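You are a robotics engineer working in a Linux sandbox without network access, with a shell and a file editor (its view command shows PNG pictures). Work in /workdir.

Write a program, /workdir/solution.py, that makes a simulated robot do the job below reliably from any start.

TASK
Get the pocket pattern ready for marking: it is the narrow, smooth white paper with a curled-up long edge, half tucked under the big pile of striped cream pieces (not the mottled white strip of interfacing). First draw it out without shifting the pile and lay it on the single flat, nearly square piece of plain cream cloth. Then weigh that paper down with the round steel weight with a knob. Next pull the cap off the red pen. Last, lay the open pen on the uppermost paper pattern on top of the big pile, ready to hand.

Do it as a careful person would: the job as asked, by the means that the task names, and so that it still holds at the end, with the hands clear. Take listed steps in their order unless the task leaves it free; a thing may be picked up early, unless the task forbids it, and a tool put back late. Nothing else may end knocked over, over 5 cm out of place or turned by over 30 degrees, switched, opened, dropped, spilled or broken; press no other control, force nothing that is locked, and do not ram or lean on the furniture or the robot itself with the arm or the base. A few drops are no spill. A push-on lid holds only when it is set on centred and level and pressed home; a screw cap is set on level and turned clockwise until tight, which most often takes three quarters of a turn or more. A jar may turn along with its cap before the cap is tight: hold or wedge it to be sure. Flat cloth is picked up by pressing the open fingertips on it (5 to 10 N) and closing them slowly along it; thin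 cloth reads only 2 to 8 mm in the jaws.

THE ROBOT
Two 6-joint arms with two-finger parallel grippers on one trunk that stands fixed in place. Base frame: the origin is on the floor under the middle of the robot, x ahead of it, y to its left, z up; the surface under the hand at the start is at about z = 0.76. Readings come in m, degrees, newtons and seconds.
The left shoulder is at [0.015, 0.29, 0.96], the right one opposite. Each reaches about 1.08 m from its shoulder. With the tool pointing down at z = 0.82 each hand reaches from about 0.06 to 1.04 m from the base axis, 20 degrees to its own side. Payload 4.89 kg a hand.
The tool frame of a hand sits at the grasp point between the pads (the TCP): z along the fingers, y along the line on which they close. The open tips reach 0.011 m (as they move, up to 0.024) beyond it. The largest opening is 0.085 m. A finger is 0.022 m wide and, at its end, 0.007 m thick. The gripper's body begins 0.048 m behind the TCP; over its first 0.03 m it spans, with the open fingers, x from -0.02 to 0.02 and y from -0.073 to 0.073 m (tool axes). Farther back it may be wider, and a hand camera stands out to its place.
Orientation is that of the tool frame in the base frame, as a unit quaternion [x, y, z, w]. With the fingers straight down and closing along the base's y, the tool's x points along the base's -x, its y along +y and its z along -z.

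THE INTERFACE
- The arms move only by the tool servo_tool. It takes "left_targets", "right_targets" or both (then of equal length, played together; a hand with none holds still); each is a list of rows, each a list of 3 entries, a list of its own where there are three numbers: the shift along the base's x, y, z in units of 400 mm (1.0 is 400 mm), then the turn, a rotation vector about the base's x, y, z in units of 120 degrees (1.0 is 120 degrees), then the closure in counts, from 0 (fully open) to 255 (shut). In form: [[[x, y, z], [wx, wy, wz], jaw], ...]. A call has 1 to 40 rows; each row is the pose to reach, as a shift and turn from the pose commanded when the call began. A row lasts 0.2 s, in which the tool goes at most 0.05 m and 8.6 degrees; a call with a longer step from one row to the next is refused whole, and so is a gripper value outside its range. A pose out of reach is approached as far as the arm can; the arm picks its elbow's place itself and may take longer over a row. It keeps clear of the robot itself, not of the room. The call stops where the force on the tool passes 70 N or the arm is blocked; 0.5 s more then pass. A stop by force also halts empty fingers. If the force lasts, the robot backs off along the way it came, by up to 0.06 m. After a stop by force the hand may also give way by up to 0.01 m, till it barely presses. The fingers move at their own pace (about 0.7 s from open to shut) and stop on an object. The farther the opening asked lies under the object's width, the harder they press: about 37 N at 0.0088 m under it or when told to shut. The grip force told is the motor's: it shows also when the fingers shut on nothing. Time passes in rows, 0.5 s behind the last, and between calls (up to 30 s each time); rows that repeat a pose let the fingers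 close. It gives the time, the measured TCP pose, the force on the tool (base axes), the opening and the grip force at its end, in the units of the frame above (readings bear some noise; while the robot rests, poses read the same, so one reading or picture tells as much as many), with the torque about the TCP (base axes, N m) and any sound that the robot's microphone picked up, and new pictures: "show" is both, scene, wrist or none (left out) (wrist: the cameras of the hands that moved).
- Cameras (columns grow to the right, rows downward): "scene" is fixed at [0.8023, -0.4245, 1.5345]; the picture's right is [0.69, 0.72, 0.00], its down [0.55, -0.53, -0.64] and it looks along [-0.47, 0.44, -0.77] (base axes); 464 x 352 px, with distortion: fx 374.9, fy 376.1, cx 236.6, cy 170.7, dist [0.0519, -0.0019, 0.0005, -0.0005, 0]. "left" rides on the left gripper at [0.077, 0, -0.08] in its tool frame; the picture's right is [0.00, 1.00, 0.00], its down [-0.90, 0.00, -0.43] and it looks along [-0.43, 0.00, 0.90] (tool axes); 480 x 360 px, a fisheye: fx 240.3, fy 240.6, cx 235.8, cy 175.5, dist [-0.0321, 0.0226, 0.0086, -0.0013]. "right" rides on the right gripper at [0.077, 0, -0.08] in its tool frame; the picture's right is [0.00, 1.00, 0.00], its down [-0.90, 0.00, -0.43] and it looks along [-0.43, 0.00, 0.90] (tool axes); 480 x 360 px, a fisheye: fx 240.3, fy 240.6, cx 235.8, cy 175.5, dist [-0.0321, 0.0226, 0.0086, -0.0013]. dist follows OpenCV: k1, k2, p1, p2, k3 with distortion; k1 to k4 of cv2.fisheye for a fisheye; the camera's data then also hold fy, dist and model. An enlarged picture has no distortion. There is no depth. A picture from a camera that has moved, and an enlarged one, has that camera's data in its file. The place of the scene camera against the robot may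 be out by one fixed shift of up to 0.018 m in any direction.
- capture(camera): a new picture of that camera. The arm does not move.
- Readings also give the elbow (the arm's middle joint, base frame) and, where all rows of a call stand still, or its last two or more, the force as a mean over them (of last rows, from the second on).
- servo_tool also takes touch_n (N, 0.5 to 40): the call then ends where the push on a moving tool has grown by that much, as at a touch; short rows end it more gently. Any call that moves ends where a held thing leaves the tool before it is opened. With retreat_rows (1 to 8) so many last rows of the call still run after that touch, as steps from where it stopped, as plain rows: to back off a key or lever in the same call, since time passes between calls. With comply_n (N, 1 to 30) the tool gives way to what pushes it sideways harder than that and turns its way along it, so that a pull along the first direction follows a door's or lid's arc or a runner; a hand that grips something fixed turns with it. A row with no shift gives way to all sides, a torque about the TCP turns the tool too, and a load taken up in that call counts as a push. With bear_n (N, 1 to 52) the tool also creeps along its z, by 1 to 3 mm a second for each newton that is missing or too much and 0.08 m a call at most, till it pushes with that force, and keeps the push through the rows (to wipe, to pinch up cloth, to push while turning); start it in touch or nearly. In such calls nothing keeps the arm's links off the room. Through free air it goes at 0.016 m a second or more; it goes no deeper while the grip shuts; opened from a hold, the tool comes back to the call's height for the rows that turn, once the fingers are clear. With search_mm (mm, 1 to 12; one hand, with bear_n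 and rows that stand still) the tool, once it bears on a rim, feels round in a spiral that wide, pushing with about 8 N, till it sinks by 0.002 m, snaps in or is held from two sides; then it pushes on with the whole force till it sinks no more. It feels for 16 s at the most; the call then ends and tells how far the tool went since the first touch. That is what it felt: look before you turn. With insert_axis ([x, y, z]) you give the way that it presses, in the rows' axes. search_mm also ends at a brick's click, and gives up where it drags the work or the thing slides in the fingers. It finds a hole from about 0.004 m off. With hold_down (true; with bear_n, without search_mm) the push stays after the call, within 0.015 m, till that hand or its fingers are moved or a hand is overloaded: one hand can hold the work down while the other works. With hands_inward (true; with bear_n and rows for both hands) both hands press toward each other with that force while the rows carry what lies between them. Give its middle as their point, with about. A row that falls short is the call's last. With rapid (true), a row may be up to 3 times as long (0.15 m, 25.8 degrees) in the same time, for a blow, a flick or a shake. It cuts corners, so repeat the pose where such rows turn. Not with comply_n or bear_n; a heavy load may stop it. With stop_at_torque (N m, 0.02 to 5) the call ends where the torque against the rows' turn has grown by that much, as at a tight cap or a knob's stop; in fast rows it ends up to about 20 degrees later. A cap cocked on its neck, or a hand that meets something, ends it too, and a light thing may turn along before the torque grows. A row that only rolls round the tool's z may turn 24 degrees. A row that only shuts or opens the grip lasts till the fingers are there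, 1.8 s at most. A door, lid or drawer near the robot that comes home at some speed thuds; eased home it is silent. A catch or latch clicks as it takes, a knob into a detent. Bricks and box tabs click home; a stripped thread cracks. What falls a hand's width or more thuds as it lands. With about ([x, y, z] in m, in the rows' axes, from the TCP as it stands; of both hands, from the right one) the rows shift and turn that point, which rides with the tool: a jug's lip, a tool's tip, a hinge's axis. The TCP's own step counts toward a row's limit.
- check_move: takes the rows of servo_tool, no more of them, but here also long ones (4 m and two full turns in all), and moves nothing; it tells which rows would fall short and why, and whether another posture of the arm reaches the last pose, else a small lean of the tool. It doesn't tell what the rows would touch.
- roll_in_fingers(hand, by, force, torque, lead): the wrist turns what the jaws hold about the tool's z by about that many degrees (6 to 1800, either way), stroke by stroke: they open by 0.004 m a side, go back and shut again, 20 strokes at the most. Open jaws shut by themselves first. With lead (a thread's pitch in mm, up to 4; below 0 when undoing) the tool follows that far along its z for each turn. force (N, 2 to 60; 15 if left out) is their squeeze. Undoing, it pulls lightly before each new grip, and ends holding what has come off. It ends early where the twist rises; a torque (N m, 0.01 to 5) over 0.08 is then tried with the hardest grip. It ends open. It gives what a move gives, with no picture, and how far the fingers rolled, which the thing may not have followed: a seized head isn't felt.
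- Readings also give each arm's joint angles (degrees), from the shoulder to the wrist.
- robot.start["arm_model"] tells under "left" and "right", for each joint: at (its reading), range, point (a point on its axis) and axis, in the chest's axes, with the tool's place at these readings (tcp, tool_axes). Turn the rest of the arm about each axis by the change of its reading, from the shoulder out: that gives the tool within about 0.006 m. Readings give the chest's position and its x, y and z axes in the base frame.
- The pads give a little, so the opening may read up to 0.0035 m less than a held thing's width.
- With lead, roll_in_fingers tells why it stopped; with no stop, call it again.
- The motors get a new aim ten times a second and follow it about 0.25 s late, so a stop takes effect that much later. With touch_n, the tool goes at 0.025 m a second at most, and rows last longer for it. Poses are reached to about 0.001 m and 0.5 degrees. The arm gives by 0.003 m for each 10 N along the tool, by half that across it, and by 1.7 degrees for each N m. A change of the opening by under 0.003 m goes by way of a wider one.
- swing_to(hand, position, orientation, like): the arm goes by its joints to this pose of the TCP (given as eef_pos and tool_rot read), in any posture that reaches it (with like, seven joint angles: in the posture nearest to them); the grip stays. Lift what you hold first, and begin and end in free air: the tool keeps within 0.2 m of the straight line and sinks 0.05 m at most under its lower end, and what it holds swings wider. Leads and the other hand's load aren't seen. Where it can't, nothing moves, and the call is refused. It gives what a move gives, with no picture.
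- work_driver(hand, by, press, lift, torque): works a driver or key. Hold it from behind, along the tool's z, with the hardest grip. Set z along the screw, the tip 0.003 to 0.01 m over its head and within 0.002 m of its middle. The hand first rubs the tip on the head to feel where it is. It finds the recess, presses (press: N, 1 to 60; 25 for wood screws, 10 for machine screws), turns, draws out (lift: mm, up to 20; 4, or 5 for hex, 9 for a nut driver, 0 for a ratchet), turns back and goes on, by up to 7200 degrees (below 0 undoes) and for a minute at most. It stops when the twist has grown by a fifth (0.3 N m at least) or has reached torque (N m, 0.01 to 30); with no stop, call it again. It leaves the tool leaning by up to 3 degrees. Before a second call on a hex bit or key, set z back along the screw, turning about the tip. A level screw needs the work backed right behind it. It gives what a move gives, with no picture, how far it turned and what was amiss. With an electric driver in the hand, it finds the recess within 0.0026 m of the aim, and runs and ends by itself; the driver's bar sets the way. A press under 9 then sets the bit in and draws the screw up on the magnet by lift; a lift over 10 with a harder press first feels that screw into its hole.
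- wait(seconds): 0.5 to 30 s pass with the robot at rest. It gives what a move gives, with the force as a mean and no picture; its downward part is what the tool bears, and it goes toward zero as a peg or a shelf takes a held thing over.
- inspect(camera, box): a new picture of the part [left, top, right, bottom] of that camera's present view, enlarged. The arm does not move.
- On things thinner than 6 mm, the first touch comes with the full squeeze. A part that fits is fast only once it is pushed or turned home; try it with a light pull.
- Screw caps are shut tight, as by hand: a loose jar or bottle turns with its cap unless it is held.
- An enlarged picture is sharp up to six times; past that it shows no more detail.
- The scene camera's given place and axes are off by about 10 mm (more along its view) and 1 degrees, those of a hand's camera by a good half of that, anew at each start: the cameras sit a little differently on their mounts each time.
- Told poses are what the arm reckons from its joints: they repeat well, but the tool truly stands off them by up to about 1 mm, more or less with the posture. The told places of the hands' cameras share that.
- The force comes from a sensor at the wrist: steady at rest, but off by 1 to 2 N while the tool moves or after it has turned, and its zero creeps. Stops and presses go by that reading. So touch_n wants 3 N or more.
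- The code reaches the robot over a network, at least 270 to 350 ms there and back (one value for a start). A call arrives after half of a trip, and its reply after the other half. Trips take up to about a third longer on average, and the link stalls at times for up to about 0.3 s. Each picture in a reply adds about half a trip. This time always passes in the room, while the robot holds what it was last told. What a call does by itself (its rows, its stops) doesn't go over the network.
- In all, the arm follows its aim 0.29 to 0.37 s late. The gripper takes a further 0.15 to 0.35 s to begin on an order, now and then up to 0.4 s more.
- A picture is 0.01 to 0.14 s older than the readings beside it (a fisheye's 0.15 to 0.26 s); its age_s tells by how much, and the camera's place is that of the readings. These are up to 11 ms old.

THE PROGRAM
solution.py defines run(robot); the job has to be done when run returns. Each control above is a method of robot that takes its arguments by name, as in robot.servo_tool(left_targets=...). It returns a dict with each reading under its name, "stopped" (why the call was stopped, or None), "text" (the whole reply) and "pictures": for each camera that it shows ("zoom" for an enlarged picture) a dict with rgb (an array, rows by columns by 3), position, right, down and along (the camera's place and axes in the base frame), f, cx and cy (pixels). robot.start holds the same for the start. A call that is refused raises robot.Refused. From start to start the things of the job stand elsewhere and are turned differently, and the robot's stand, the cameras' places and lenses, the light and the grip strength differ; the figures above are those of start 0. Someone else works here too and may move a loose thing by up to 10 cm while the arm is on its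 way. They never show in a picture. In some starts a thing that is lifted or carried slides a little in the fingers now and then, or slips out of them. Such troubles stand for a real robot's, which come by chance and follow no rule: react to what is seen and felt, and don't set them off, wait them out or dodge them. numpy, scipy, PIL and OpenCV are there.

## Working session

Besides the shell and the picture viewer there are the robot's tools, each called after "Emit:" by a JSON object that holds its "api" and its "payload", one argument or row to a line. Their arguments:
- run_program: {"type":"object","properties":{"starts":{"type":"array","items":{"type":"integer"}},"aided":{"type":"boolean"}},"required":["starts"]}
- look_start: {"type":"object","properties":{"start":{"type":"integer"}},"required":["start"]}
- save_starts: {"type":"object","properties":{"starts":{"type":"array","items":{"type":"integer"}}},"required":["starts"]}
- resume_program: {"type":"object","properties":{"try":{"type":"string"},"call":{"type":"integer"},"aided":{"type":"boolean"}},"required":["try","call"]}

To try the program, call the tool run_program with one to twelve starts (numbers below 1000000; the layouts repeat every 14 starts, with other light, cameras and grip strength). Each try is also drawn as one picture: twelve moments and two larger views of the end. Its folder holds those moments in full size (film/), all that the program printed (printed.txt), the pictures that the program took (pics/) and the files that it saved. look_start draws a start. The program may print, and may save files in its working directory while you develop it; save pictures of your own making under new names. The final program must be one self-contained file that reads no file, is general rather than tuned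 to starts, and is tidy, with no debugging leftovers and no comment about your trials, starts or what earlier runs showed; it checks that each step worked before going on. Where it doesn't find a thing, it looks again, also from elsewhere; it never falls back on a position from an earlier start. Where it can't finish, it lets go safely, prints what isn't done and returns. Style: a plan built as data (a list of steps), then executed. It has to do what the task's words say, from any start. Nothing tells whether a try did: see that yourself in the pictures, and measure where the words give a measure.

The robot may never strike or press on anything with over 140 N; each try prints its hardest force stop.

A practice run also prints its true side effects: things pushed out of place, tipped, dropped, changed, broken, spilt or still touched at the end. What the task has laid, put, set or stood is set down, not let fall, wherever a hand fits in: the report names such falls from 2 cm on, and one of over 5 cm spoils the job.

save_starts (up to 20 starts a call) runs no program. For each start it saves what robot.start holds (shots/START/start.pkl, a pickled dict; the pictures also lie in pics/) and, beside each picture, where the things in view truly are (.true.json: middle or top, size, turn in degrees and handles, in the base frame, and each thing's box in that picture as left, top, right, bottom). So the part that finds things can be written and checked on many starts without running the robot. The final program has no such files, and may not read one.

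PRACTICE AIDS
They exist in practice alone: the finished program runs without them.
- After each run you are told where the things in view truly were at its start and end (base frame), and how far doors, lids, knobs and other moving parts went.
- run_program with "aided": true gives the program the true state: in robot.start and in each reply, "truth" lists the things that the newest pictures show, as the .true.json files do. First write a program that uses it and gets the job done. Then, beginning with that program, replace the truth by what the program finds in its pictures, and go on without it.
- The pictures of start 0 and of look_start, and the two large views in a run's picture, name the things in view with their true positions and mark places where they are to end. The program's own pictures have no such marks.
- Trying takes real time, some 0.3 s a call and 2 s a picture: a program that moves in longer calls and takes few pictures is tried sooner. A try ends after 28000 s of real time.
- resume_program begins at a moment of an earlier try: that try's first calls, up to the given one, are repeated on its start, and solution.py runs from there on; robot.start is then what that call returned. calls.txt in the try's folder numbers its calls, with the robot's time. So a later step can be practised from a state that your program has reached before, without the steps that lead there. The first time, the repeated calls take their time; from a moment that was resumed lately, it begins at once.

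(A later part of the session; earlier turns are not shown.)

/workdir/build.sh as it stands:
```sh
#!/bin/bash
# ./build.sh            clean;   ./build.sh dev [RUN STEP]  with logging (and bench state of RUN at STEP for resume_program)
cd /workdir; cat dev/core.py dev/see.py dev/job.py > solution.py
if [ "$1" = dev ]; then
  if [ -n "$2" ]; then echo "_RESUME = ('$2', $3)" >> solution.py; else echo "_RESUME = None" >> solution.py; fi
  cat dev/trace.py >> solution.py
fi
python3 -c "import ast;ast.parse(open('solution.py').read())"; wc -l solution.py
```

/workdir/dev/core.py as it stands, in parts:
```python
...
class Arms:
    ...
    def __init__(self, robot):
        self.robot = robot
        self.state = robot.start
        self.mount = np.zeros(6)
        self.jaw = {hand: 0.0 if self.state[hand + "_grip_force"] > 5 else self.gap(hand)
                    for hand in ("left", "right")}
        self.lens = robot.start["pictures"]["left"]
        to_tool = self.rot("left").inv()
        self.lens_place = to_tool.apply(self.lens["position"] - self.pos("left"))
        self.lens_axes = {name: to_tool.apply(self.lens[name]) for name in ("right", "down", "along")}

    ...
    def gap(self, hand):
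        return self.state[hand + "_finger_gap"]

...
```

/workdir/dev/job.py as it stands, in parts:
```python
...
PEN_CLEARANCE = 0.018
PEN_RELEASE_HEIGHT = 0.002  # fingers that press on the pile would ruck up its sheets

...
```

View /workdir/dev/t.png

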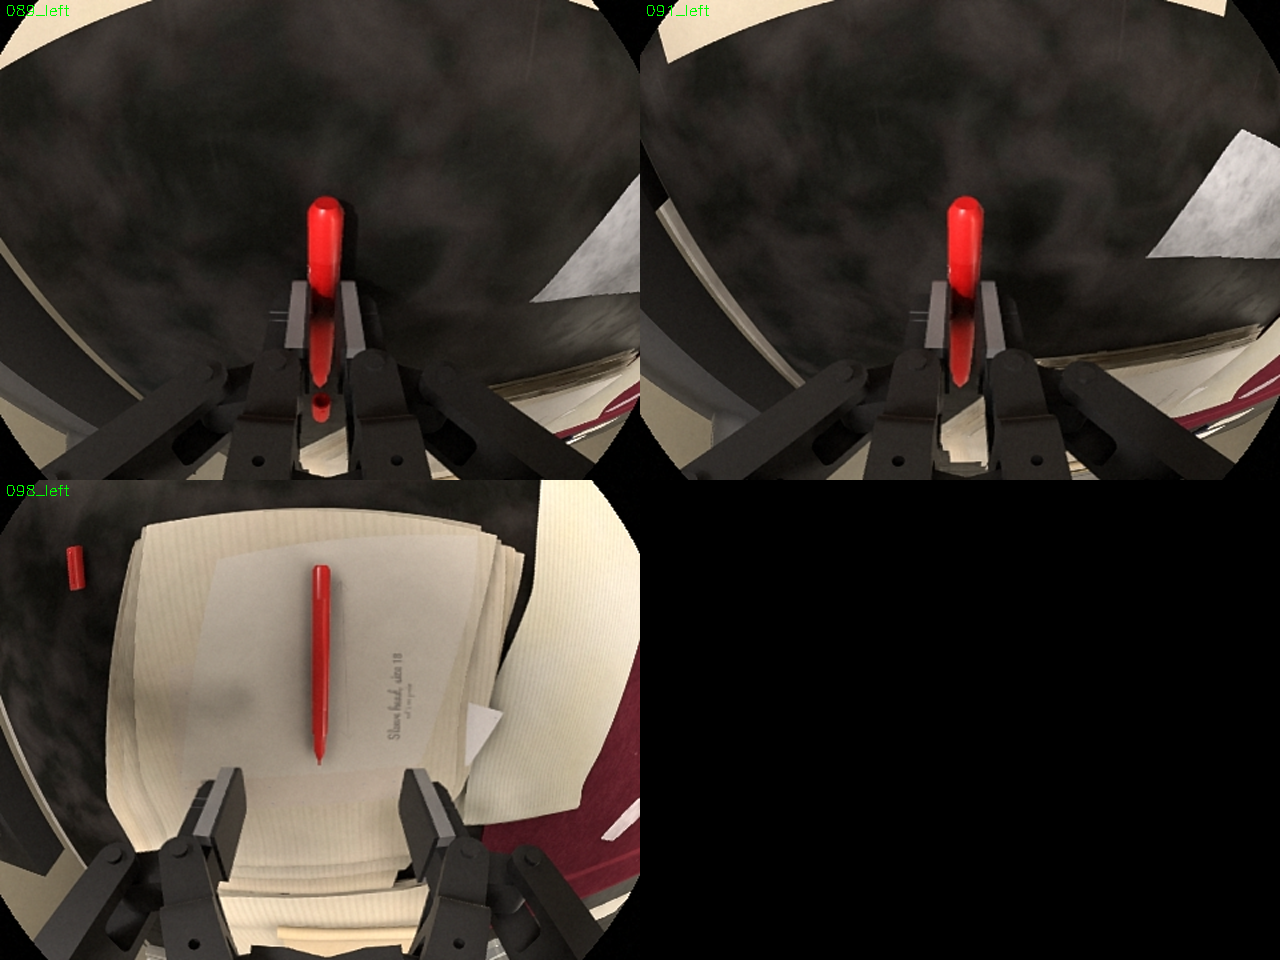

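```bash
cd /workdir && sed -i 's/^PEN_RELEASE_HEIGHT = 0.002 /PEN_RELEASE_HEIGHT = 0.004 /' dev/job.py && ./build.sh dev 020_start224 5
```

```text
1367 solution.py
```

Emit:
{"api": "resume_program", "payload": {
  "try": "020_start224",
  "call": 69
}}

```text
start 224: the program ran to its end; ended at 140 s after 10 calls; force stops 0; side effects: none; picture: runs/023_start224/film.png
truly, at the start (base frame, m): pocket pattern middle [0.599, -0.153, 0.761], its own corners [[0.653, -0.183, 0.76], [0.706, -0.124, 0.762], [0.536, -0.121, 0.768], [0.513, -0.194, 0.76]], 100% lying open; pressing cloth middle [0.397, 0.208, 0.76], its own corners [[0.52, 0.07, 0.76], [0.514, 0.349, 0.76], [0.275, 0.345, 0.761], [0.28, 0.065, 0.761]], 100% lying open; pattern weight middle [0.289, -0.095, 0.775], turned -175.0 degrees; red fabric pen middle [0.407, -0.117, 0.766], turned -180.0 degrees; sleeve head pattern middle [0.595, -0.266, 0.783], its own corners [[0.664, -0.345, 0.783], [0.701, -0.181, 0.783], [0.538, -0.189, 0.783], [0.474, -0.347, 0.783]], 100% lying open; pin box lid middle [0.733, 0.074, 0.79], turned to -0.0 degrees (shut 0.0, open 175.0); pin box middle [0.733, 0.074, 0.773], turned -173.0 degrees; interfacing strip middle [0.643, -0.03, 0.761], its own corners [[0.759, -0.08, 0.764], [0.74, 0.008, 0.76], [0.548, 0.022, 0.762], [0.516, -0.063, 0.761]], 100% lying open; folded pocket bag middle [0.63, -0.617, 0.803], its own corners [[0.531, -0.689, 0.798], [0.533, -0.678, 0.8], [0.734, -0.676, 0.81], [0.733, -0.687, 0.808]], 54% lying open; folded suiting middle [0.635, -0.617, 0.789], its own corners [[0.447, -0.524, 0.776], [0.443, -0.526, 0.786], [0.466, -0.72, 0.791], [0.475, -0.72, 0.783]], 52% lying open; cuff pattern middle [0.657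, -0.434, 0.76], its own corners [[0.739, -0.483, 0.76], [0.72, -0.388, 0.76], [0.582, -0.389, 0.76], [0.588, -0.478, 0.76]], 100% lying open; folded lining middle [0.634, -0.642, 0.77], its own corners [[0.437, -0.541, 0.765], [0.447, -0.543, 0.773], [0.444, -0.741, 0.774], [0.434, -0.741, 0.765]], 54% lying open; folded front panel middle [0.55, -0.364, 0.772], its own corners [[0.724, -0.178, 0.767], [0.734, -0.183, 0.769], [0.472, -0.169, 0.77], [0.466, -0.168, 0.767]], 53% lying open; sleeve vent pattern middle [0.572, -0.318, 0.783], its own corners [[0.664, -0.376, 0.783], [0.673, -0.253, 0.783], [0.489, -0.258, 0.783], [0.465, -0.386, 0.783]], 100% lying open; folded side panel middle [0.563, -0.349, 0.777], its own corners [[0.711, -0.179, 0.772], [0.722, -0.184, 0.775], [0.477, -0.169, 0.775], [0.471, -0.169, 0.773]], 54% lying open; collar pattern middle [0.666, -0.323, 0.777], its own corners [[0.713, -0.355, 0.777], [0.735, -0.308, 0.777], [0.615, -0.275, 0.777], [0.602, -0.352, 0.777]], 100% lying open
truly, at the end (base frame, m): pocket pattern middle [0.399, 0.219, 0.762], its own corners [[0.374, 0.162, 0.763], [0.438, 0.116, 0.766], [0.424, 0.285, 0.767], [0.348, 0.3, 0.763]], 100% lying open; pressing cloth middle [0.397, 0.208, 0.76], its own corners [[0.52, 0.07, 0.76], [0.514, 0.349, 0.76], [0.275, 0.345, 0.761], [0.28, 0.065, 0.761]], 100% lying open; pattern weight middle [0.397, 0.222, 0.776], turned -180.0 degrees; red fabric pen middle [0.596, -0.272, 0.788], turned 178.0 degrees; sleeve head pattern middle [0.595, -0.267, 0.783], its own corners [[0.665, -0.345, 0.785], [0.701, -0.181, 0.783], [0.537, -0.19, 0.783], [0.475, -0.35, 0.783]], 100% lying open; folded pocket bag middle [0.63, -0.617, 0.803], its own corners [[0.531, -0.689, 0.798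], [0.533, -0.678, 0.8], [0.734, -0.676, 0.81], [0.733, -0.687, 0.808]], 54% lying open; folded suiting middle [0.635, -0.617, 0.789], its own corners [[0.447, -0.524, 0.776], [0.443, -0.526, 0.786], [0.466, -0.72, 0.791], [0.475, -0.72, 0.783]], 52% lying open; folded lining middle [0.634, -0.642, 0.77], its own corners [[0.437, -0.541, 0.765], [0.447, -0.543, 0.773], [0.444, -0.741, 0.774], [0.434, -0.741, 0.765]], 54% lying open; folded front panel middle [0.55, -0.364, 0.772], its own corners [[0.724, -0.178, 0.767], [0.734, -0.183, 0.769], [0.472, -0.169, 0.77], [0.466, -0.168, 0.767]], 53% lying open; folded back panel middle [0.548, -0.361, 0.763], its own corners [[0.736, -0.181, 0.761], [0.746, -0.185, 0.764], [0.466, -0.171, 0.764], [0.46, -0.171, 0.761]], 55% lying open; folded side panel middle [0.563, -0.348, 0.777], its own corners [[0.711, -0.179, 0.772], [0.722, -0.184, 0.775], [0.477, -0.169, 0.775], [0.471, -0.169, 0.773]], 54% lying open; sleeve vent pattern middle [0.572, -0.319, 0.783], its own corners [[0.665, -0.376, 0.783], [0.672, -0.254, 0.783], [0.489, -0.259, 0.783], [0.465, -0.387, 0.783]], 100% lying open; folded top sleeve middle [0.572, -0.331, 0.782], its own corners [[0.701, -0.173, 0.777], [0.712, -0.178, 0.78], [0.485, -0.163, 0.781], [0.479, -0.162, 0.778]], 54% lying open; lamp plug middle [0.278, -0.85, 0.801], turned 90.0 degrees; pin box lid middle [0.733, 0.074, 0.79], turned to -0.0 degrees (shut 0.0, open 175.0); collar pattern middle [0.666, -0.323, 0.777], its own corners [[0.713, -0.355, 0.777], [0.735, -0.308, 0.777], [0.615, -0.275, 0.777], [0.602, -0.352, 0.777]], 100% lying open
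truly, parts that move: pin box lid turns from 0 (shut) to 175 (open) degrees: -0 at the start, -0 to -0 on the way, -0 at the end
All steps are done.
```

```bash
cd /workdir && sed -i 's/^PEN_RELEASE_HEIGHT = 0.004 /PEN_RELEASE_HEIGHT = 0.003 /' dev/job.py && python3 - <<'E'
p='dev/core.py'; s=open(p).read()
s=s.replace('''        self.jaw = {hand: 0.0 if self.state[hand + "_grip_force"] > 5 else self.gap(hand)
                    for hand in ("left", "right")}
''','''        self.jaw = {hand: self.gap(hand) for hand in ("left", "right")}
''')
open(p,'w').write(s)
E
./build.sh && python3 - <<'E'
import ast,collections,re
src=open('/workdir/solution.py').read(); t=ast.parse(src)
defs=[]
for n in ast.walk(t):
    if isinstance(n,(ast.FunctionDef,ast.ClassDef)): defs.append(n.name)
for n in t.body:
    if isinstance(n,ast.Assign): defs+= [x.id for x in n.targets if isinstance(x,ast.Name)]
    if isinstance(n,(ast.Import,ast.ImportFrom)): defs+=[a.asname or a.name for a in n.names]
for d in defs:
    if len(re.findall(r'\b'+re.escape(d)+r'\b',src))<2: print('unused',d)
# unused locals / args
for f in ast.walk(t):
    if isinstance(f,ast.FunctionDef):
        st={x.id for x in ast.walk(f) if isinstance(x,ast.Name) and isinstance(x.ctx,ast.Store)}|{a.arg for a in f.args.args}
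        ld={x.id for x in ast.walk(f) if isinstance(x,ast.Name) and isinstance(x.ctx,ast.Load)}
        u=st-ld-{'_','self'}
        if u: print(f.name,u)
print(max(map(len,src.splitlines())), [i+1 for i,l in enumerate(src.splitlines()) if len(l)>120])
E
./build.sh dev
```

```text
1280 solution.py
patches {'count'}
121 [959, 1225]
1366 solution.py
```

Emit:
{"api": "run_program", "payload": {
  "starts": [232,233,234,235,236,237]
}}

```text
start 232: the program ran to its end; ended at 140 s after 76 calls; force stops 0; side effects: none; picture: runs/024_start232/film.png
truly, at the start (base frame, m): pocket pattern middle [0.549, -0.103, 0.761], its own corners [[0.603, -0.133, 0.76], [0.656, -0.074, 0.762], [0.486, -0.071, 0.768], [0.463, -0.144, 0.76]], 100% lying open; pressing cloth middle [0.347, 0.258, 0.76], its own corners [[0.47, 0.12, 0.76], [0.464, 0.399, 0.76], [0.225, 0.395, 0.761], [0.23, 0.115, 0.761]], 100% lying open; pattern weight middle [0.24, -0.155, 0.775], turned 0.0 degrees; red fabric pen middle [0.357, -0.067, 0.766], turned -180.0 degrees; sleeve head pattern middle [0.545, -0.216, 0.783], its own corners [[0.614, -0.295, 0.783], [0.651, -0.131, 0.783], [0.488, -0.139, 0.783], [0.424, -0.297, 0.783]], 100% lying open; pin box lid middle [0.683, 0.124, 0.79], turned to -0.0 degrees (shut 0.0, open 175.0); interfacing strip middle [0.593, 0.02, 0.761], its own corners [[0.709, -0.03, 0.764], [0.69, 0.058, 0.76], [0.498, 0.072, 0.762], [0.466, -0.013, 0.761]], 100% lying open; pin box middle [0.683, 0.124, 0.773], turned -173.0 degrees; collar pattern middle [0.616, -0.273, 0.777], its own corners [[0.663, -0.305, 0.777], [0.685, -0.258, 0.777], [0.565, -0.225, 0.777], [0.552, -0.302, 0.777]], 100% lying open; cuff pattern middle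 [0.607, -0.384, 0.76], its own corners [[0.689, -0.433, 0.76], [0.67, -0.338, 0.76], [0.532, -0.339, 0.76], [0.538, -0.428, 0.76]], 100% lying open; sleeve vent pattern middle [0.522, -0.268, 0.783], its own corners [[0.614, -0.326, 0.783], [0.623, -0.203, 0.783], [0.439, -0.208, 0.783], [0.415, -0.336, 0.783]], 100% lying open; folded top sleeve middle [0.522, -0.281, 0.782], its own corners [[0.651, -0.123, 0.777], [0.662, -0.128, 0.78], [0.435, -0.113, 0.781], [0.429, -0.112, 0.778]], 54% lying open; folded side panel middle [0.513, -0.299, 0.777], its own corners [[0.661, -0.129, 0.772], [0.672, -0.134, 0.775], [0.427, -0.119, 0.775], [0.421, -0.119, 0.773]], 54% lying open; folded front panel middle [0.5, -0.314, 0.772], its own corners [[0.674, -0.129, 0.767], [0.684, -0.133, 0.769], [0.422, -0.119, 0.77], [0.416, -0.118, 0.767]], 53% lying open; folded pocket bag middle [0.58, -0.567, 0.803], its own corners [[0.481, -0.639, 0.798], [0.482, -0.628, 0.8], [0.684, -0.626, 0.81], [0.683, -0.637, 0.808]], 54% lying open; folded back panel middle [0.498, -0.311, 0.763], its own corners [[0.686, -0.131, 0.761], [0.696, -0.135, 0.764], [0.416, -0.121, 0.764], [0.41, -0.121, 0.761]], 55% lying open
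truly, at the end (base frame, m): pocket pattern middle [0.349, 0.268, 0.762], its own corners [[0.32, 0.213, 0.763], [0.38, 0.162, 0.765], [0.381, 0.332, 0.767], [0.307, 0.353, 0.763]], 100% lying open; pressing cloth middle [0.347, 0.258, 0.76], its own corners [[0.47, 0.12, 0.76], [0.464, 0.399, 0.76], [0.225, 0.395, 0.761], [0.23, 0.115, 0.761]], 100% lying open; pattern weight middle [0.348, 0.271, 0.776], turned 0.0 degrees; red fabric pen middle [0.541, -0.22, 0.788], turned -3.0 degrees; sleeve head pattern middle [0.545, -0.216, 0.783], its own corners [[0.614, -0.295, 0.783], [0.651, -0.131, 0.783], [0.488, -0.139, 0.783], [0.424, -0.298, 0.783]], 100% lying open; folded pocket bag middle [0.58, -0.567, 0.803], its own corners [[0.481, -0.639, 0.798], [0.482, -0.628, 0.8], [0.684, -0.626, 0.81], [0.683, -0.637, 0.808]], 54% lying open; folded suiting middle [0.585, -0.567, 0.789], its own corners [[0.397, -0.474, 0.776], [0.393, -0.476, 0.786], [0.415, -0.67, 0.791], [0.425, -0.67, 0.783]], 52% lying open; folded lining middle [0.584, -0.592, 0.77], its own corners [[0.387, -0.491, 0.765], [0.397, -0.493, 0.773], [0.394, -0.691, 0.774], [0.384, -0.691, 0.765]], 54% lying open; pin box lid middle [0.683, 0.124, 0.79], turned to -0.0 degrees (shut 0.0, open 175.0); cuff pattern middle [0.607, -0.384, 0.76], its own corners [[0.689, -0.433, 0.76], [0.67, -0.338, 0.76], [0.532, -0.339, 0.76], [0.538, -0.428, 0.76]], 100% lying open; pin box middle [0.683, 0.124, 0.773], turned -173.0 degrees; lamp plug middle [0.228, -0.8, 0.801], turned 90.0 degrees; interfacing strip middle [0.593, 0.02, 0.761], its own corners [[0.709, -0.03, 0.764], [0.69, 0.058, 0.76], [0.498, 0.072, 0.762], [0.466, -0.013, 0.761]], 100% lying open; folded front panel middle [0.5, -0.314, 0.772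], its own corners [[0.674, -0.129, 0.767], [0.684, -0.133, 0.769], [0.422, -0.119, 0.77], [0.416, -0.118, 0.767]], 53% lying open; folded back panel middle [0.498, -0.311, 0.763], its own corners [[0.686, -0.131, 0.761], [0.696, -0.135, 0.764], [0.416, -0.121, 0.764], [0.41, -0.121, 0.761]], 55% lying open; folded side panel middle [0.513, -0.299, 0.777], its own corners [[0.661, -0.129, 0.772], [0.672, -0.134, 0.775], [0.427, -0.119, 0.775], [0.421, -0.119, 0.773]], 54% lying open
truly, parts that move: pin box lid turns from 0 (shut) to 175 (open) degrees: -0 at the start, -0 to -0 on the way, -0 at the end
All steps are done.

start 233: the program ran to its end; ended at 141 s after 76 calls; force stops 0; side effects: none; picture: runs/024_start233/film.png
truly, at the start (base frame, m): pocket pattern middle [0.599, -0.103, 0.761], its own corners [[0.653, -0.134, 0.76], [0.706, -0.075, 0.762], [0.536, -0.071, 0.768], [0.513, -0.144, 0.76]], 100% lying open; pressing cloth middle [0.397, 0.257, 0.76], its own corners [[0.52, 0.12, 0.76], [0.514, 0.399, 0.76], [0.275, 0.395, 0.761], [0.28, 0.115, 0.761]], 100% lying open; pattern weight middle [0.323, -0.08, 0.775], turned 23.0 degrees; red fabric pen middle [0.407, -0.067, 0.766], turned -180.0 degrees; sleeve head pattern middle [0.595, -0.216, 0.783], its own corners [[0.664, -0.295, 0.783], [0.701, -0.132, 0.783], [0.538, -0.139, 0.783], [0.474, -0.298, 0.783]], 100% lying open; sleeve vent pattern middle [0.571, -0.268, 0.783], its own corners [[0.664, -0.326, 0.783], [0.673, -0.204, 0.783], [0.489, -0.208, 0.783], [0.464, -0.336, 0.783]], 100% lying open; folded top sleeve middle [0.572, -0.281, 0.782], its own corners [[0.701, -0.123, 0.777], [0.712, -0.128, 0.78], [0.485, -0.113, 0.781], [0.479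, -0.113, 0.778]], 54% lying open; folded side panel middle [0.563, -0.299, 0.777], its own corners [[0.711, -0.129, 0.772], [0.721, -0.134, 0.775], [0.477, -0.119, 0.775], [0.471, -0.119, 0.773]], 54% lying open; folded front panel middle [0.55, -0.314, 0.772], its own corners [[0.724, -0.129, 0.767], [0.734, -0.134, 0.769], [0.472, -0.119, 0.77], [0.466, -0.118, 0.767]], 53% lying open; collar pattern middle [0.666, -0.273, 0.777], its own corners [[0.712, -0.306, 0.777], [0.735, -0.258, 0.777], [0.615, -0.225, 0.777], [0.602, -0.302, 0.777]], 100% lying open; folded back panel middle [0.548, -0.311, 0.763], its own corners [[0.736, -0.132, 0.761], [0.746, -0.136, 0.764], [0.466, -0.122, 0.764], [0.46, -0.121, 0.761]], 55% lying open; cuff pattern middle [0.657, -0.385, 0.76], its own corners [[0.739, -0.433, 0.76], [0.72, -0.338, 0.76], [0.582, -0.339, 0.76], [0.588, -0.428, 0.76]], 100% lying open; pin box lid middle [0.733, 0.124, 0.79], turned to -0.0 degrees (shut 0.0, open 175.0); pen cap middle [0.405, -0.125, 0.766], turned 180.0 degrees; pin box middle [0.733, 0.124, 0.773], turned -173.0 degrees; interfacing strip middle [0.643, 0.02, 0.761], its own corners [[0.759, -0.031, 0.764], [0.74, 0.058, 0.76], [0.548, 0.072, 0.762], [0.516, -0.013, 0.761]], 100% lying open
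truly, at the end (base frame, m): pressing cloth middle [0.397, 0.257, 0.76], its own corners [[0.52, 0.12, 0.76], [0.514, 0.399, 0.76], [0.275, 0.395, 0.761], [0.28, 0.115, 0.761]], 100% lying open; red fabric pen middle [0.597, -0.222, 0.788], turned 178.0 degrees; sleeve head pattern middle [0.595, -0.216, 0.783], its own corners [[0.664, -0.295, 0.783], [0.701, -0.132, 0.783], [0.538, -0.139, 0.783], [0.474, -0.298, 0.783]], 100% lying open; folded pocket bag middle [0.63, -0.567, 0.803], its own corners [[0.53, -0.639, 0.798], [0.532, -0.628, 0.8], [0.734, -0.626, 0.81], [0.733, -0.637, 0.808]], 54% lying open; folded suiting middle [0.635, -0.568, 0.789], its own corners [[0.446, -0.474, 0.776], [0.442, -0.477, 0.786], [0.465, -0.671, 0.791], [0.475, -0.67, 0.783]], 52% lying open; folded lining middle [0.633, -0.592, 0.77], its own corners [[0.437, -0.491, 0.765], [0.447, -0.494, 0.773], [0.443, -0.691, 0.774], [0.433, -0.691, 0.765]], 54% lying open; lamp plug middle [0.278, -0.8, 0.801], turned 90.0 degrees; pin box lid middle [0.733, 0.124, 0.79], turned to -0.0 degrees (shut 0.0, open 175.0); cuff pattern middle [0.657, -0.385, 0.76], its own corners [[0.739, -0.433, 0.76], [0.72, -0.338, 0.76], [0.582, -0.339, 0.76], [0.588, -0.428, 0.76]], 100% lying open; folded front panel middle [0.55, -0.314, 0.772], its own corners [[0.724, -0.129, 0.767], [0.734, -0.134, 0.769], [0.472, -0.119, 0.77], [0.466, -0.118, 0.767]], 53% lying open; folded back panel middle [0.548, -0.311, 0.763], its own corners [[0.736, -0.132, 0.761], [0.746, -0.136, 0.764], [0.466, -0.122, 0.764], [0.46, -0.121, 0.761]], 55% lying open; interfacing strip middle [0.643, 0.02, 0.761], its own corners [[0.759, -0.031, 0.764], [0.74, 0.058, 0.76], [0.548, 0.072, 0.762], [0.516, -0.013, 0.761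]], 100% lying open; pin box middle [0.733, 0.124, 0.773], turned -173.0 degrees; folded side panel middle [0.563, -0.299, 0.777], its own corners [[0.711, -0.129, 0.772], [0.721, -0.134, 0.775], [0.477, -0.119, 0.775], [0.471, -0.119, 0.773]], 54% lying open; sleeve vent pattern middle [0.571, -0.268, 0.783], its own corners [[0.664, -0.326, 0.783], [0.673, -0.204, 0.783], [0.489, -0.208, 0.783], [0.464, -0.336, 0.783]], 100% lying open; folded top sleeve middle [0.572, -0.281, 0.782], its own corners [[0.701, -0.123, 0.777], [0.712, -0.128, 0.78], [0.485, -0.113, 0.781], [0.479, -0.113, 0.778]], 54% lying open
truly, parts that move: pin box lid turns from 0 (shut) to 175 (open) degrees: -0 at the start, -0 to -0 on the way, -0 at the end
All steps are done.

start 234: the program ran to its end; ended at 169 s after 93 calls; force stops 0; side effects: none; picture: runs/024_start234/film.png
truly, at the start (base frame, m): pocket pattern middle [0.649, -0.153, 0.761], its own corners [[0.703, -0.184, 0.76], [0.756, -0.125, 0.762], [0.586, -0.121, 0.768], [0.563, -0.194, 0.76]], 100% lying open; pressing cloth middle [0.447, 0.207, 0.76], its own corners [[0.57, 0.07, 0.76], [0.564, 0.349, 0.76], [0.325, 0.345, 0.761], [0.33, 0.065, 0.761]], 100% lying open; pattern weight middle [0.326, -0.085, 0.775], turned -32.0 degrees; red fabric pen middle [0.457, -0.117, 0.766], turned -180.0 degrees; sleeve head pattern middle [0.645, -0.266, 0.783], its own corners [[0.714, -0.345, 0.783], [0.751, -0.182, 0.783], [0.588, -0.189, 0.783], [0.524, -0.348, 0.783]], 100% lying open; sleeve vent pattern middle [0.621, -0.318, 0.783], its own corners [[0.714, -0.376, 0.783], [0.723, -0.254, 0.783], [0.539, -0.258, 0.783], [0.514, -0.386, 0.783]], 100% lying open; folded top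 sleeve middle [0.622, -0.331, 0.782], its own corners [[0.751, -0.173, 0.777], [0.762, -0.178, 0.78], [0.535, -0.163, 0.781], [0.529, -0.163, 0.778]], 54% lying open; folded side panel middle [0.613, -0.349, 0.777], its own corners [[0.761, -0.179, 0.772], [0.771, -0.184, 0.775], [0.527, -0.169, 0.775], [0.521, -0.169, 0.773]], 54% lying open; folded front panel middle [0.6, -0.364, 0.772], its own corners [[0.774, -0.179, 0.767], [0.784, -0.184, 0.769], [0.522, -0.169, 0.77], [0.516, -0.168, 0.767]], 53% lying open; folded back panel middle [0.598, -0.361, 0.763], its own corners [[0.786, -0.182, 0.761], [0.796, -0.186, 0.764], [0.516, -0.172, 0.764], [0.51, -0.171, 0.761]], 55% lying open; pen cap middle [0.455, -0.175, 0.766], turned 180.0 degrees; pin box lid middle [0.783, 0.074, 0.79], turned to -0.0 degrees (shut 0.0, open 175.0); collar pattern middle [0.716, -0.323, 0.777], its own corners [[0.762, -0.356, 0.777], [0.785, -0.308, 0.777], [0.665, -0.275, 0.777], [0.652, -0.352, 0.777]], 100% lying open; interfacing strip middle [0.693, -0.03, 0.761], its own corners [[0.809, -0.081, 0.764], [0.79, 0.008, 0.76], [0.598, 0.022, 0.762], [0.566, -0.063, 0.761]], 100% lying open; pin box middle [0.783, 0.074, 0.773], turned -173.0 degrees; cuff pattern middle [0.707, -0.435, 0.76], its own corners [[0.789, -0.483, 0.76], [0.77, -0.388, 0.76], [0.632, -0.389, 0.76], [0.638, -0.478, 0.76]], 100% lying open
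truly, at the end (base frame, m): pocket pattern middle [0.46, 0.224, 0.762], its own corners [[0.425, 0.173, 0.762], [0.48, 0.116, 0.765], [0.498, 0.284, 0.768], [0.427, 0.313, 0.764]], 100% lying open; pressing cloth middle [0.447, 0.207, 0.76], its own corners [[0.57, 0.07, 0.76], [0.564, 0.349, 0.76], [0.325, 0.345, 0.761], [0.33, 0.065, 0.761]], 100% lying open; red fabric pen middle [0.648, -0.272, 0.788], turned 178.0 degrees; sleeve head pattern middle [0.645, -0.266, 0.783], its own corners [[0.714, -0.345, 0.783], [0.751, -0.181, 0.783], [0.588, -0.189, 0.783], [0.524, -0.348, 0.783]], 100% lying open; folded suiting middle [0.685, -0.618, 0.789], its own corners [[0.496, -0.524, 0.776], [0.492, -0.527, 0.786], [0.515, -0.721, 0.791], [0.525, -0.72, 0.783]], 52% lying open; folded pocket bag middle [0.68, -0.617, 0.803], its own corners [[0.58, -0.689, 0.798], [0.582, -0.678, 0.8], [0.784, -0.676, 0.81], [0.783, -0.687, 0.808]], 54% lying open; folded lining middle [0.683, -0.642, 0.77], its own corners [[0.487, -0.541, 0.765], [0.497, -0.544, 0.773], [0.493, -0.741, 0.774], [0.483, -0.741, 0.765]], 54% lying open; lamp plug middle [0.328, -0.85, 0.801], turned 90.0 degrees; folded front panel middle [0.6, -0.364, 0.772], its own corners [[0.774, -0.179, 0.767], [0.784, -0.184, 0.769], [0.522, -0.169, 0.77], [0.516, -0.168, 0.767]], 53% lying open; folded back panel middle [0.598, -0.361, 0.763], its own corners [[0.786, -0.182, 0.761], [0.796, -0.186, 0.764], [0.516, -0.172, 0.764], [0.51, -0.171, 0.761]], 55% lying open; folded side panel middle [0.613, -0.349, 0.777], its own corners [[0.761, -0.179, 0.772], [0.771, -0.184, 0.775], [0.527, -0.169, 0.775], [0.521, -0.169, 0.773]], 54% lying open; sleeve vent pattern middle [0.621, -0.318, 0.783], its own corners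 [[0.714, -0.376, 0.783], [0.723, -0.254, 0.783], [0.539, -0.258, 0.783], [0.514, -0.386, 0.783]], 100% lying open; folded top sleeve middle [0.622, -0.331, 0.782], its own corners [[0.751, -0.173, 0.777], [0.762, -0.178, 0.78], [0.535, -0.163, 0.781], [0.529, -0.163, 0.778]], 54% lying open; collar pattern middle [0.716, -0.323, 0.777], its own corners [[0.762, -0.356, 0.777], [0.785, -0.308, 0.777], [0.665, -0.275, 0.777], [0.652, -0.352, 0.777]], 100% lying open; pin box lid middle [0.783, 0.074, 0.79], turned to -0.0 degrees (shut 0.0, open 175.0)
truly, parts that move: pin box lid turns from 0 (shut) to 175 (open) degrees: -0 at the start, -0 to -0 on the way, -0 at the end
weigh the paper down: the weight slipped out of the fingers
All steps are done.

start 235: the program ran to its end; ended at 136 s after 75 calls; force stops 0; side effects: none; picture: runs/024_start235/film.png
truly, at the start (base frame, m): pocket pattern middle [0.599, -0.103, 0.761], its own corners [[0.653, -0.134, 0.76], [0.706, -0.075, 0.762], [0.536, -0.071, 0.768], [0.513, -0.144, 0.76]], 100% lying open; pressing cloth middle [0.397, 0.257, 0.76], its own corners [[0.52, 0.12, 0.76], [0.514, 0.399, 0.76], [0.275, 0.395, 0.761], [0.28, 0.115, 0.761]], 100% lying open; pattern weight middle [0.461, 0.076, 0.775], turned -60.0 degrees; red fabric pen middle [0.407, -0.067, 0.766], turned -180.0 degrees; sleeve head pattern middle [0.595, -0.216, 0.783], its own corners [[0.664, -0.295, 0.783], [0.701, -0.132, 0.783], [0.538, -0.139, 0.783], [0.474, -0.298, 0.783]], 100% lying open; sleeve vent pattern middle [0.571, -0.268, 0.783], its own corners [[0.664, -0.326, 0.783], [0.673, -0.204, 0.783], [0.489, -0.208, 0.783], [0.464, -0.336, 0.783]], 100% lying open; folded top sleeve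 middle [0.572, -0.281, 0.782], its own corners [[0.701, -0.123, 0.777], [0.712, -0.128, 0.78], [0.485, -0.113, 0.781], [0.479, -0.113, 0.778]], 54% lying open; folded side panel middle [0.563, -0.299, 0.777], its own corners [[0.711, -0.129, 0.772], [0.721, -0.134, 0.775], [0.477, -0.119, 0.775], [0.471, -0.119, 0.773]], 54% lying open; folded front panel middle [0.55, -0.314, 0.772], its own corners [[0.724, -0.129, 0.767], [0.734, -0.134, 0.769], [0.472, -0.119, 0.77], [0.466, -0.118, 0.767]], 53% lying open; folded back panel middle [0.548, -0.311, 0.763], its own corners [[0.736, -0.132, 0.761], [0.746, -0.136, 0.764], [0.466, -0.122, 0.764], [0.46, -0.121, 0.761]], 55% lying open; pen cap middle [0.405, -0.125, 0.766], turned 180.0 degrees; collar pattern middle [0.666, -0.273, 0.777], its own corners [[0.712, -0.306, 0.777], [0.735, -0.258, 0.777], [0.615, -0.225, 0.777], [0.602, -0.302, 0.777]], 100% lying open; pin box lid middle [0.733, 0.124, 0.79], turned to -0.0 degrees (shut 0.0, open 175.0); pin box middle [0.733, 0.124, 0.773], turned -173.0 degrees; cuff pattern middle [0.657, -0.385, 0.76], its own corners [[0.739, -0.433, 0.76], [0.72, -0.338, 0.76], [0.582, -0.339, 0.76], [0.588, -0.428, 0.76]], 100% lying open; interfacing strip middle [0.643, 0.02, 0.761], its own corners [[0.759, -0.031, 0.764], [0.74, 0.058, 0.76], [0.548, 0.072, 0.762], [0.516, -0.013, 0.761]], 100% lying open
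truly, at the end (base frame, m): pocket pattern middle [0.402, 0.269, 0.762], its own corners [[0.371, 0.216, 0.763], [0.429, 0.162, 0.766], [0.436, 0.332, 0.767], [0.363, 0.356, 0.763]], 100% lying open; pressing cloth middle [0.397, 0.257, 0.76], its own corners [[0.52, 0.12, 0.76], [0.514, 0.399, 0.76], [0.275, 0.395, 0.761], [0.28, 0.115, 0.761]], 100% lying open; pattern weight middle [0.402, 0.273, 0.776], turned -62.0 degrees; red fabric pen middle [0.597, -0.221, 0.788], turned 178.0 degrees; sleeve head pattern middle [0.595, -0.216, 0.783], its own corners [[0.664, -0.295, 0.783], [0.701, -0.132, 0.783], [0.538, -0.139, 0.783], [0.474, -0.298, 0.783]], 100% lying open; folded pocket bag middle [0.63, -0.567, 0.803], its own corners [[0.53, -0.639, 0.798], [0.532, -0.628, 0.8], [0.734, -0.626, 0.81], [0.733, -0.637, 0.808]], 54% lying open; folded suiting middle [0.635, -0.568, 0.789], its own corners [[0.446, -0.474, 0.776], [0.442, -0.477, 0.786], [0.465, -0.671, 0.791], [0.475, -0.67, 0.783]], 52% lying open; folded lining middle [0.633, -0.592, 0.77], its own corners [[0.437, -0.491, 0.765], [0.447, -0.494, 0.773], [0.443, -0.691, 0.774], [0.433, -0.691, 0.765]], 54% lying open; lamp plug middle [0.278, -0.8, 0.801], turned 90.0 degrees; pin box lid middle [0.733, 0.124, 0.79], turned to -0.0 degrees (shut 0.0, open 175.0); cuff pattern middle [0.657, -0.385, 0.76], its own corners [[0.739, -0.433, 0.76], [0.72, -0.338, 0.76], [0.582, -0.339, 0.76], [0.588, -0.428, 0.76]], 100% lying open; folded front panel middle [0.55, -0.314, 0.772], its own corners [[0.724, -0.129, 0.767], [0.734, -0.134, 0.769], [0.472, -0.119, 0.77], [0.466, -0.118, 0.767]], 53% lying open; folded back panel middle [0.548, -0.311, 0.763], its own corners [[0.736, -0.132, 0.761], [0.746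, -0.136, 0.764], [0.466, -0.122, 0.764], [0.46, -0.121, 0.761]], 55% lying open; interfacing strip middle [0.643, 0.02, 0.761], its own corners [[0.759, -0.031, 0.764], [0.74, 0.058, 0.76], [0.548, 0.072, 0.762], [0.516, -0.013, 0.761]], 100% lying open; pin box middle [0.733, 0.124, 0.773], turned -173.0 degrees; folded side panel middle [0.563, -0.299, 0.777], its own corners [[0.711, -0.129, 0.772], [0.721, -0.134, 0.775], [0.477, -0.119, 0.775], [0.471, -0.119, 0.773]], 54% lying open
truly, parts that move: pin box lid turns from 0 (shut) to 175 (open) degrees: -0 at the start, -0 to -0 on the way, -0 at the end
All steps are done.

start 236: the program ran to its end; ended at 137 s after 75 calls; force stops 0; side effects: none; picture: runs/024_start236/film.png
truly, at the start (base frame, m): pocket pattern middle [0.549, -0.103, 0.761], its own corners [[0.603, -0.133, 0.76], [0.656, -0.074, 0.762], [0.486, -0.071, 0.768], [0.463, -0.144, 0.76]], 100% lying open; pressing cloth middle [0.347, 0.258, 0.76], its own corners [[0.47, 0.12, 0.76], [0.464, 0.399, 0.76], [0.225, 0.395, 0.761], [0.23, 0.115, 0.761]], 100% lying open; pattern weight middle [0.428, 0.037, 0.775], turned -126.0 degrees; red fabric pen middle [0.357, -0.067, 0.766], turned -180.0 degrees; sleeve head pattern middle [0.545, -0.216, 0.783], its own corners [[0.614, -0.295, 0.783], [0.651, -0.131, 0.783], [0.488, -0.139, 0.783], [0.424, -0.297, 0.783]], 100% lying open; pin box lid middle [0.683, 0.124, 0.79], turned to -0.0 degrees (shut 0.0, open 175.0); pin box middle [0.683, 0.124, 0.773], turned -173.0 degrees; collar pattern middle [0.616, -0.273, 0.777], its own corners [[0.663, -0.305, 0.777], [0.685, -0.258, 0.777], [0.565, -0.225, 0.777], [0.552, -0.302, 0.777]], 100% lying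 open; cuff pattern middle [0.607, -0.384, 0.76], its own corners [[0.689, -0.433, 0.76], [0.67, -0.338, 0.76], [0.532, -0.339, 0.76], [0.538, -0.428, 0.76]], 100% lying open; sleeve vent pattern middle [0.522, -0.268, 0.783], its own corners [[0.614, -0.326, 0.783], [0.623, -0.203, 0.783], [0.439, -0.208, 0.783], [0.415, -0.336, 0.783]], 100% lying open; folded top sleeve middle [0.522, -0.281, 0.782], its own corners [[0.651, -0.123, 0.777], [0.662, -0.128, 0.78], [0.435, -0.113, 0.781], [0.429, -0.112, 0.778]], 54% lying open; interfacing strip middle [0.593, 0.02, 0.761], its own corners [[0.709, -0.03, 0.764], [0.69, 0.058, 0.76], [0.498, 0.072, 0.762], [0.466, -0.013, 0.761]], 100% lying open; folded side panel middle [0.513, -0.299, 0.777], its own corners [[0.661, -0.129, 0.772], [0.672, -0.134, 0.775], [0.427, -0.119, 0.775], [0.421, -0.119, 0.773]], 54% lying open; thread end middle [0.665, -0.458, 0.76]; folded front panel middle [0.5, -0.314, 0.772], its own corners [[0.674, -0.129, 0.767], [0.684, -0.133, 0.769], [0.422, -0.119, 0.77], [0.416, -0.118, 0.767]], 53% lying open; folded back panel middle [0.498, -0.311, 0.763], its own corners [[0.686, -0.131, 0.761], [0.696, -0.135, 0.764], [0.416, -0.121, 0.764], [0.41, -0.121, 0.761]], 55% lying open
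truly, at the end (base frame, m): pocket pattern middle [0.356, 0.271, 0.762], its own corners [[0.326, 0.217, 0.763], [0.386, 0.165, 0.765], [0.388, 0.335, 0.767], [0.314, 0.356, 0.763]], 100% lying open; pressing cloth middle [0.347, 0.258, 0.76], its own corners [[0.47, 0.12, 0.76], [0.464, 0.399, 0.76], [0.225, 0.395, 0.761], [0.23, 0.115, 0.761]], 100% lying open; pattern weight middle [0.354, 0.274, 0.776], turned -127.0 degrees; red fabric pen middle [0.543, -0.221, 0.788], turned -3.0 degrees; sleeve head pattern middle [0.545, -0.216, 0.783], its own corners [[0.614, -0.295, 0.783], [0.651, -0.131, 0.783], [0.488, -0.139, 0.783], [0.424, -0.297, 0.783]], 100% lying open; folded pocket bag middle [0.58, -0.567, 0.803], its own corners [[0.481, -0.639, 0.798], [0.482, -0.628, 0.8], [0.684, -0.626, 0.81], [0.683, -0.637, 0.808]], 54% lying open; folded suiting middle [0.585, -0.567, 0.789], its own corners [[0.397, -0.474, 0.776], [0.393, -0.476, 0.786], [0.415, -0.67, 0.791], [0.425, -0.67, 0.783]], 52% lying open; folded lining middle [0.584, -0.592, 0.77], its own corners [[0.387, -0.491, 0.765], [0.397, -0.493, 0.773], [0.394, -0.691, 0.774], [0.384, -0.691, 0.765]], 54% lying open; pin box lid middle [0.683, 0.124, 0.79], turned to -0.0 degrees (shut 0.0, open 175.0); cuff pattern middle [0.607, -0.384, 0.76], its own corners [[0.689, -0.433, 0.76], [0.67, -0.338, 0.76], [0.532, -0.339, 0.76], [0.538, -0.428, 0.76]], 100% lying open; pin box middle [0.683, 0.124, 0.773], turned -173.0 degrees; lamp plug middle [0.228, -0.8, 0.801], turned 90.0 degrees; interfacing strip middle [0.593, 0.02, 0.761], its own corners [[0.709, -0.03, 0.764], [0.69, 0.058, 0.76], [0.498, 0.072, 0.762], [0.466, -0.013, 0.761]], 100% lying open; folded front panel middle [0.5, -0.314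, 0.772], its own corners [[0.674, -0.129, 0.767], [0.684, -0.133, 0.769], [0.422, -0.119, 0.77], [0.416, -0.118, 0.767]], 53% lying open; folded back panel middle [0.498, -0.311, 0.763], its own corners [[0.686, -0.131, 0.761], [0.696, -0.135, 0.764], [0.416, -0.121, 0.764], [0.41, -0.121, 0.761]], 55% lying open; folded side panel middle [0.513, -0.299, 0.777], its own corners [[0.661, -0.129, 0.772], [0.672, -0.134, 0.775], [0.427, -0.119, 0.775], [0.421, -0.119, 0.773]], 54% lying open
truly, parts that move: pin box lid turns from 0 (shut) to 175 (open) degrees: -0 at the start, -0 to -0 on the way, -0 at the end
All steps are done.

start 237: the program ran to its end; ended at 136 s after 76 calls; force stops 0; side effects: none; picture: runs/024_start237/film.png
truly, at the start (base frame, m): pocket pattern middle [0.649, -0.053, 0.761], its own corners [[0.703, -0.083, 0.76], [0.756, -0.024, 0.762], [0.586, -0.021, 0.768], [0.563, -0.094, 0.76]], 100% lying open; pressing cloth middle [0.447, 0.308, 0.76], its own corners [[0.57, 0.17, 0.76], [0.564, 0.449, 0.76], [0.325, 0.445, 0.761], [0.33, 0.165, 0.761]], 100% lying open; pattern weight middle [0.368, -0.024, 0.775], turned 173.0 degrees; red fabric pen middle [0.457, -0.017, 0.766], turned -180.0 degrees; sleeve head pattern middle [0.645, -0.166, 0.783], its own corners [[0.714, -0.245, 0.783], [0.751, -0.081, 0.783], [0.588, -0.089, 0.783], [0.524, -0.247, 0.783]], 100% lying open; pin box lid middle [0.783, 0.174, 0.79], turned to -0.0 degrees (shut 0.0, open 175.0); pin box middle [0.783, 0.174, 0.773], turned -173.0 degrees; cuff pattern middle [0.707, -0.334, 0.76], its own corners [[0.789, -0.383, 0.76], [0.77, -0.288, 0.76], [0.632, -0.289, 0.76], [0.638, -0.378, 0.76]], 100% lying open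; sleeve vent pattern middle [0.622, -0.218, 0.783], its own corners [[0.714, -0.276, 0.783], [0.723, -0.153, 0.783], [0.539, -0.158, 0.783], [0.515, -0.286, 0.783]], 100% lying open; folded pocket bag middle [0.68, -0.517, 0.803], its own corners [[0.581, -0.589, 0.798], [0.582, -0.578, 0.8], [0.784, -0.576, 0.81], [0.783, -0.587, 0.808]], 54% lying open; collar pattern middle [0.716, -0.223, 0.777], its own corners [[0.763, -0.255, 0.777], [0.785, -0.208, 0.777], [0.665, -0.175, 0.777], [0.652, -0.252, 0.777]], 100% lying open; folded side panel middle [0.613, -0.248, 0.777], its own corners [[0.761, -0.079, 0.772], [0.772, -0.084, 0.775], [0.527, -0.069, 0.775], [0.521, -0.069, 0.773]], 54% lying open; folded top sleeve middle [0.622, -0.231, 0.782], its own corners [[0.751, -0.073, 0.777], [0.762, -0.078, 0.78], [0.535, -0.063, 0.781], [0.529, -0.062, 0.778]], 54% lying open; interfacing strip middle [0.693, 0.07, 0.761], its own corners [[0.809, 0.02, 0.764], [0.79, 0.108, 0.76], [0.598, 0.122, 0.762], [0.566, 0.037, 0.761]], 100% lying open; folded front panel middle [0.6, -0.264, 0.772], its own corners [[0.774, -0.078, 0.767], [0.784, -0.083, 0.769], [0.522, -0.069, 0.77], [0.516, -0.068, 0.767]], 53% lying open; folded suiting middle [0.685, -0.517, 0.789], its own corners [[0.497, -0.424, 0.776], [0.493, -0.426, 0.786], [0.515, -0.62, 0.791], [0.525, -0.62, 0.783]], 52% lying open
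truly, at the end (base frame, m): pocket pattern middle [0.454, 0.321, 0.762], its own corners [[0.428, 0.265, 0.763], [0.491, 0.218, 0.765], [0.481, 0.387, 0.767], [0.406, 0.403, 0.763]], 100% lying open; pressing cloth middle [0.447, 0.308, 0.76], its own corners [[0.57, 0.17, 0.76], [0.564, 0.449, 0.76], [0.325, 0.445, 0.761], [0.33, 0.165, 0.761]], 100% lying open; pattern weight middle [0.452, 0.324, 0.776], turned 176.0 degrees; red fabric pen middle [0.647, -0.171, 0.788], turned 179.0 degrees; sleeve head pattern middle [0.645, -0.166, 0.783], its own corners [[0.714, -0.245, 0.783], [0.751, -0.081, 0.783], [0.588, -0.089, 0.783], [0.524, -0.247, 0.783]], 100% lying open; lamp plug middle [0.328, -0.75, 0.801], turned 90.0 degrees; folded pocket bag middle [0.68, -0.517, 0.803], its own corners [[0.581, -0.589, 0.798], [0.582, -0.578, 0.8], [0.784, -0.576, 0.81], [0.783, -0.587, 0.808]], 54% lying open; folded suiting middle [0.685, -0.517, 0.789], its own corners [[0.497, -0.424, 0.776], [0.493, -0.426, 0.786], [0.515, -0.62, 0.791], [0.525, -0.62, 0.783]], 52% lying open; folded lining middle [0.684, -0.542, 0.77], its own corners [[0.487, -0.441, 0.765], [0.497, -0.443, 0.773], [0.494, -0.641, 0.774], [0.484, -0.641, 0.765]], 54% lying open; interfacing strip middle [0.693, 0.07, 0.761], its own corners [[0.809, 0.02, 0.764], [0.79, 0.108, 0.76], [0.598, 0.122, 0.762], [0.566, 0.037, 0.761]], 100% lying open; pin box lid middle [0.783, 0.174, 0.79], turned to -0.0 degrees (shut 0.0, open 175.0); pen cap middle [0.454, -0.075, 0.766], turned 177.0 degrees; pin box middle [0.783, 0.174, 0.773], turned -173.0 degrees; lamp cord middle [0.318, -0.905, 0.775]; cuff pattern middle [0.707, -0.334, 0.76], its own corners [[0.789, -0.383, 0.76], [0.77, -0.288, 0.76],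 [0.632, -0.289, 0.76], [0.638, -0.378, 0.76]], 100% lying open; lint roller middle [0.59, -0.97, 0.786], turned 100.0 degrees
truly, parts that move: pin box lid turns from 0 (shut) to 175 (open) degrees: -0 at the start, -0 to -0 on the way, -0 at the end
All steps are done.
```

```bash
cd /workdir; python3 -c "
import cv2
im=cv2.imread('runs/024_start233/film.png'); print(im.shape)"; cat dev/show.py; grep -n "view" runs/024_start233/log.txt | tail -12 | cut -c1-150
```

```text
(1000, 1280, 3)
# python3 dev/show.py RUN COLS n1 n2 ... -> dev/t.png of the views with these numbers
import sys,pickle,numpy as np,cv2
sys.path.insert(0,'/workdir/dev')
from ds import grid
d=pickle.load(open(f'/workdir/runs/{sys.argv[1]}/views.pkl','rb'))
ims=[]
for n in sys.argv[3:]:
    k=[k for k in d if int(k.split('_')[0])==int(n)][0]
    im=d[k]['picture']['rgb']; sc=min(480/im.shape[1],400/im.shape[0])
    im=cv2.resize(im,None,fx=sc,fy=sc,interpolation=cv2.INTER_AREA).copy()
    cv2.putText(im,k[:28],(4,14),0,0.45,(0,255,0),1); ims.append(im)
grid(ims,int(sys.argv[2]))
60:[64.8] view 12_look-sight_weight-weigh_down glare=0.05 mean=68
70:[84.2] rise<travel<hover<view_cloth<paper_is_weighted left p=[0.403, 0.2735, 0.8599] F=[0.5, -0.6, -0.9] gap=0.0439 gf=0.0  
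71:[86.1] travel<hover<view_cloth<paper_is_weighted left p=[0.4352, 0.2586, 0.9596] F=[-0.2, 0.1, -0.5] gap=0.0851 gf=0.0  
72:[86.1] view 13_zoom-view_cloth-paper_is_weighted glare=0.07 mean=122
74:[86.1] view 14_zoom-laid_paper-paper_is_weighted glare=0.00 mean=172
80:[91.4] view 15_zoom-sight_pen-uncap glare=0.00 mean=59
82:[93.8] view 16_zoom-sight_pen-uncap glare=0.06 mean=70
88:[98.0] view 17_look-take_pen-uncap glare=0.00 mean=61
92:[102.1] view 18_look-held_overhang-uncap glare=0.00 mean=54
102:[119.3] view 19_look-cap_is_off glare=0.00 mean=65
108:[125.3] view 20_look-held_overhang-put_pen-lay_pen glare=0.00 mean=55
116:[136.3] view 21_look-pen_is_laid glare=0.00 mean=126
```

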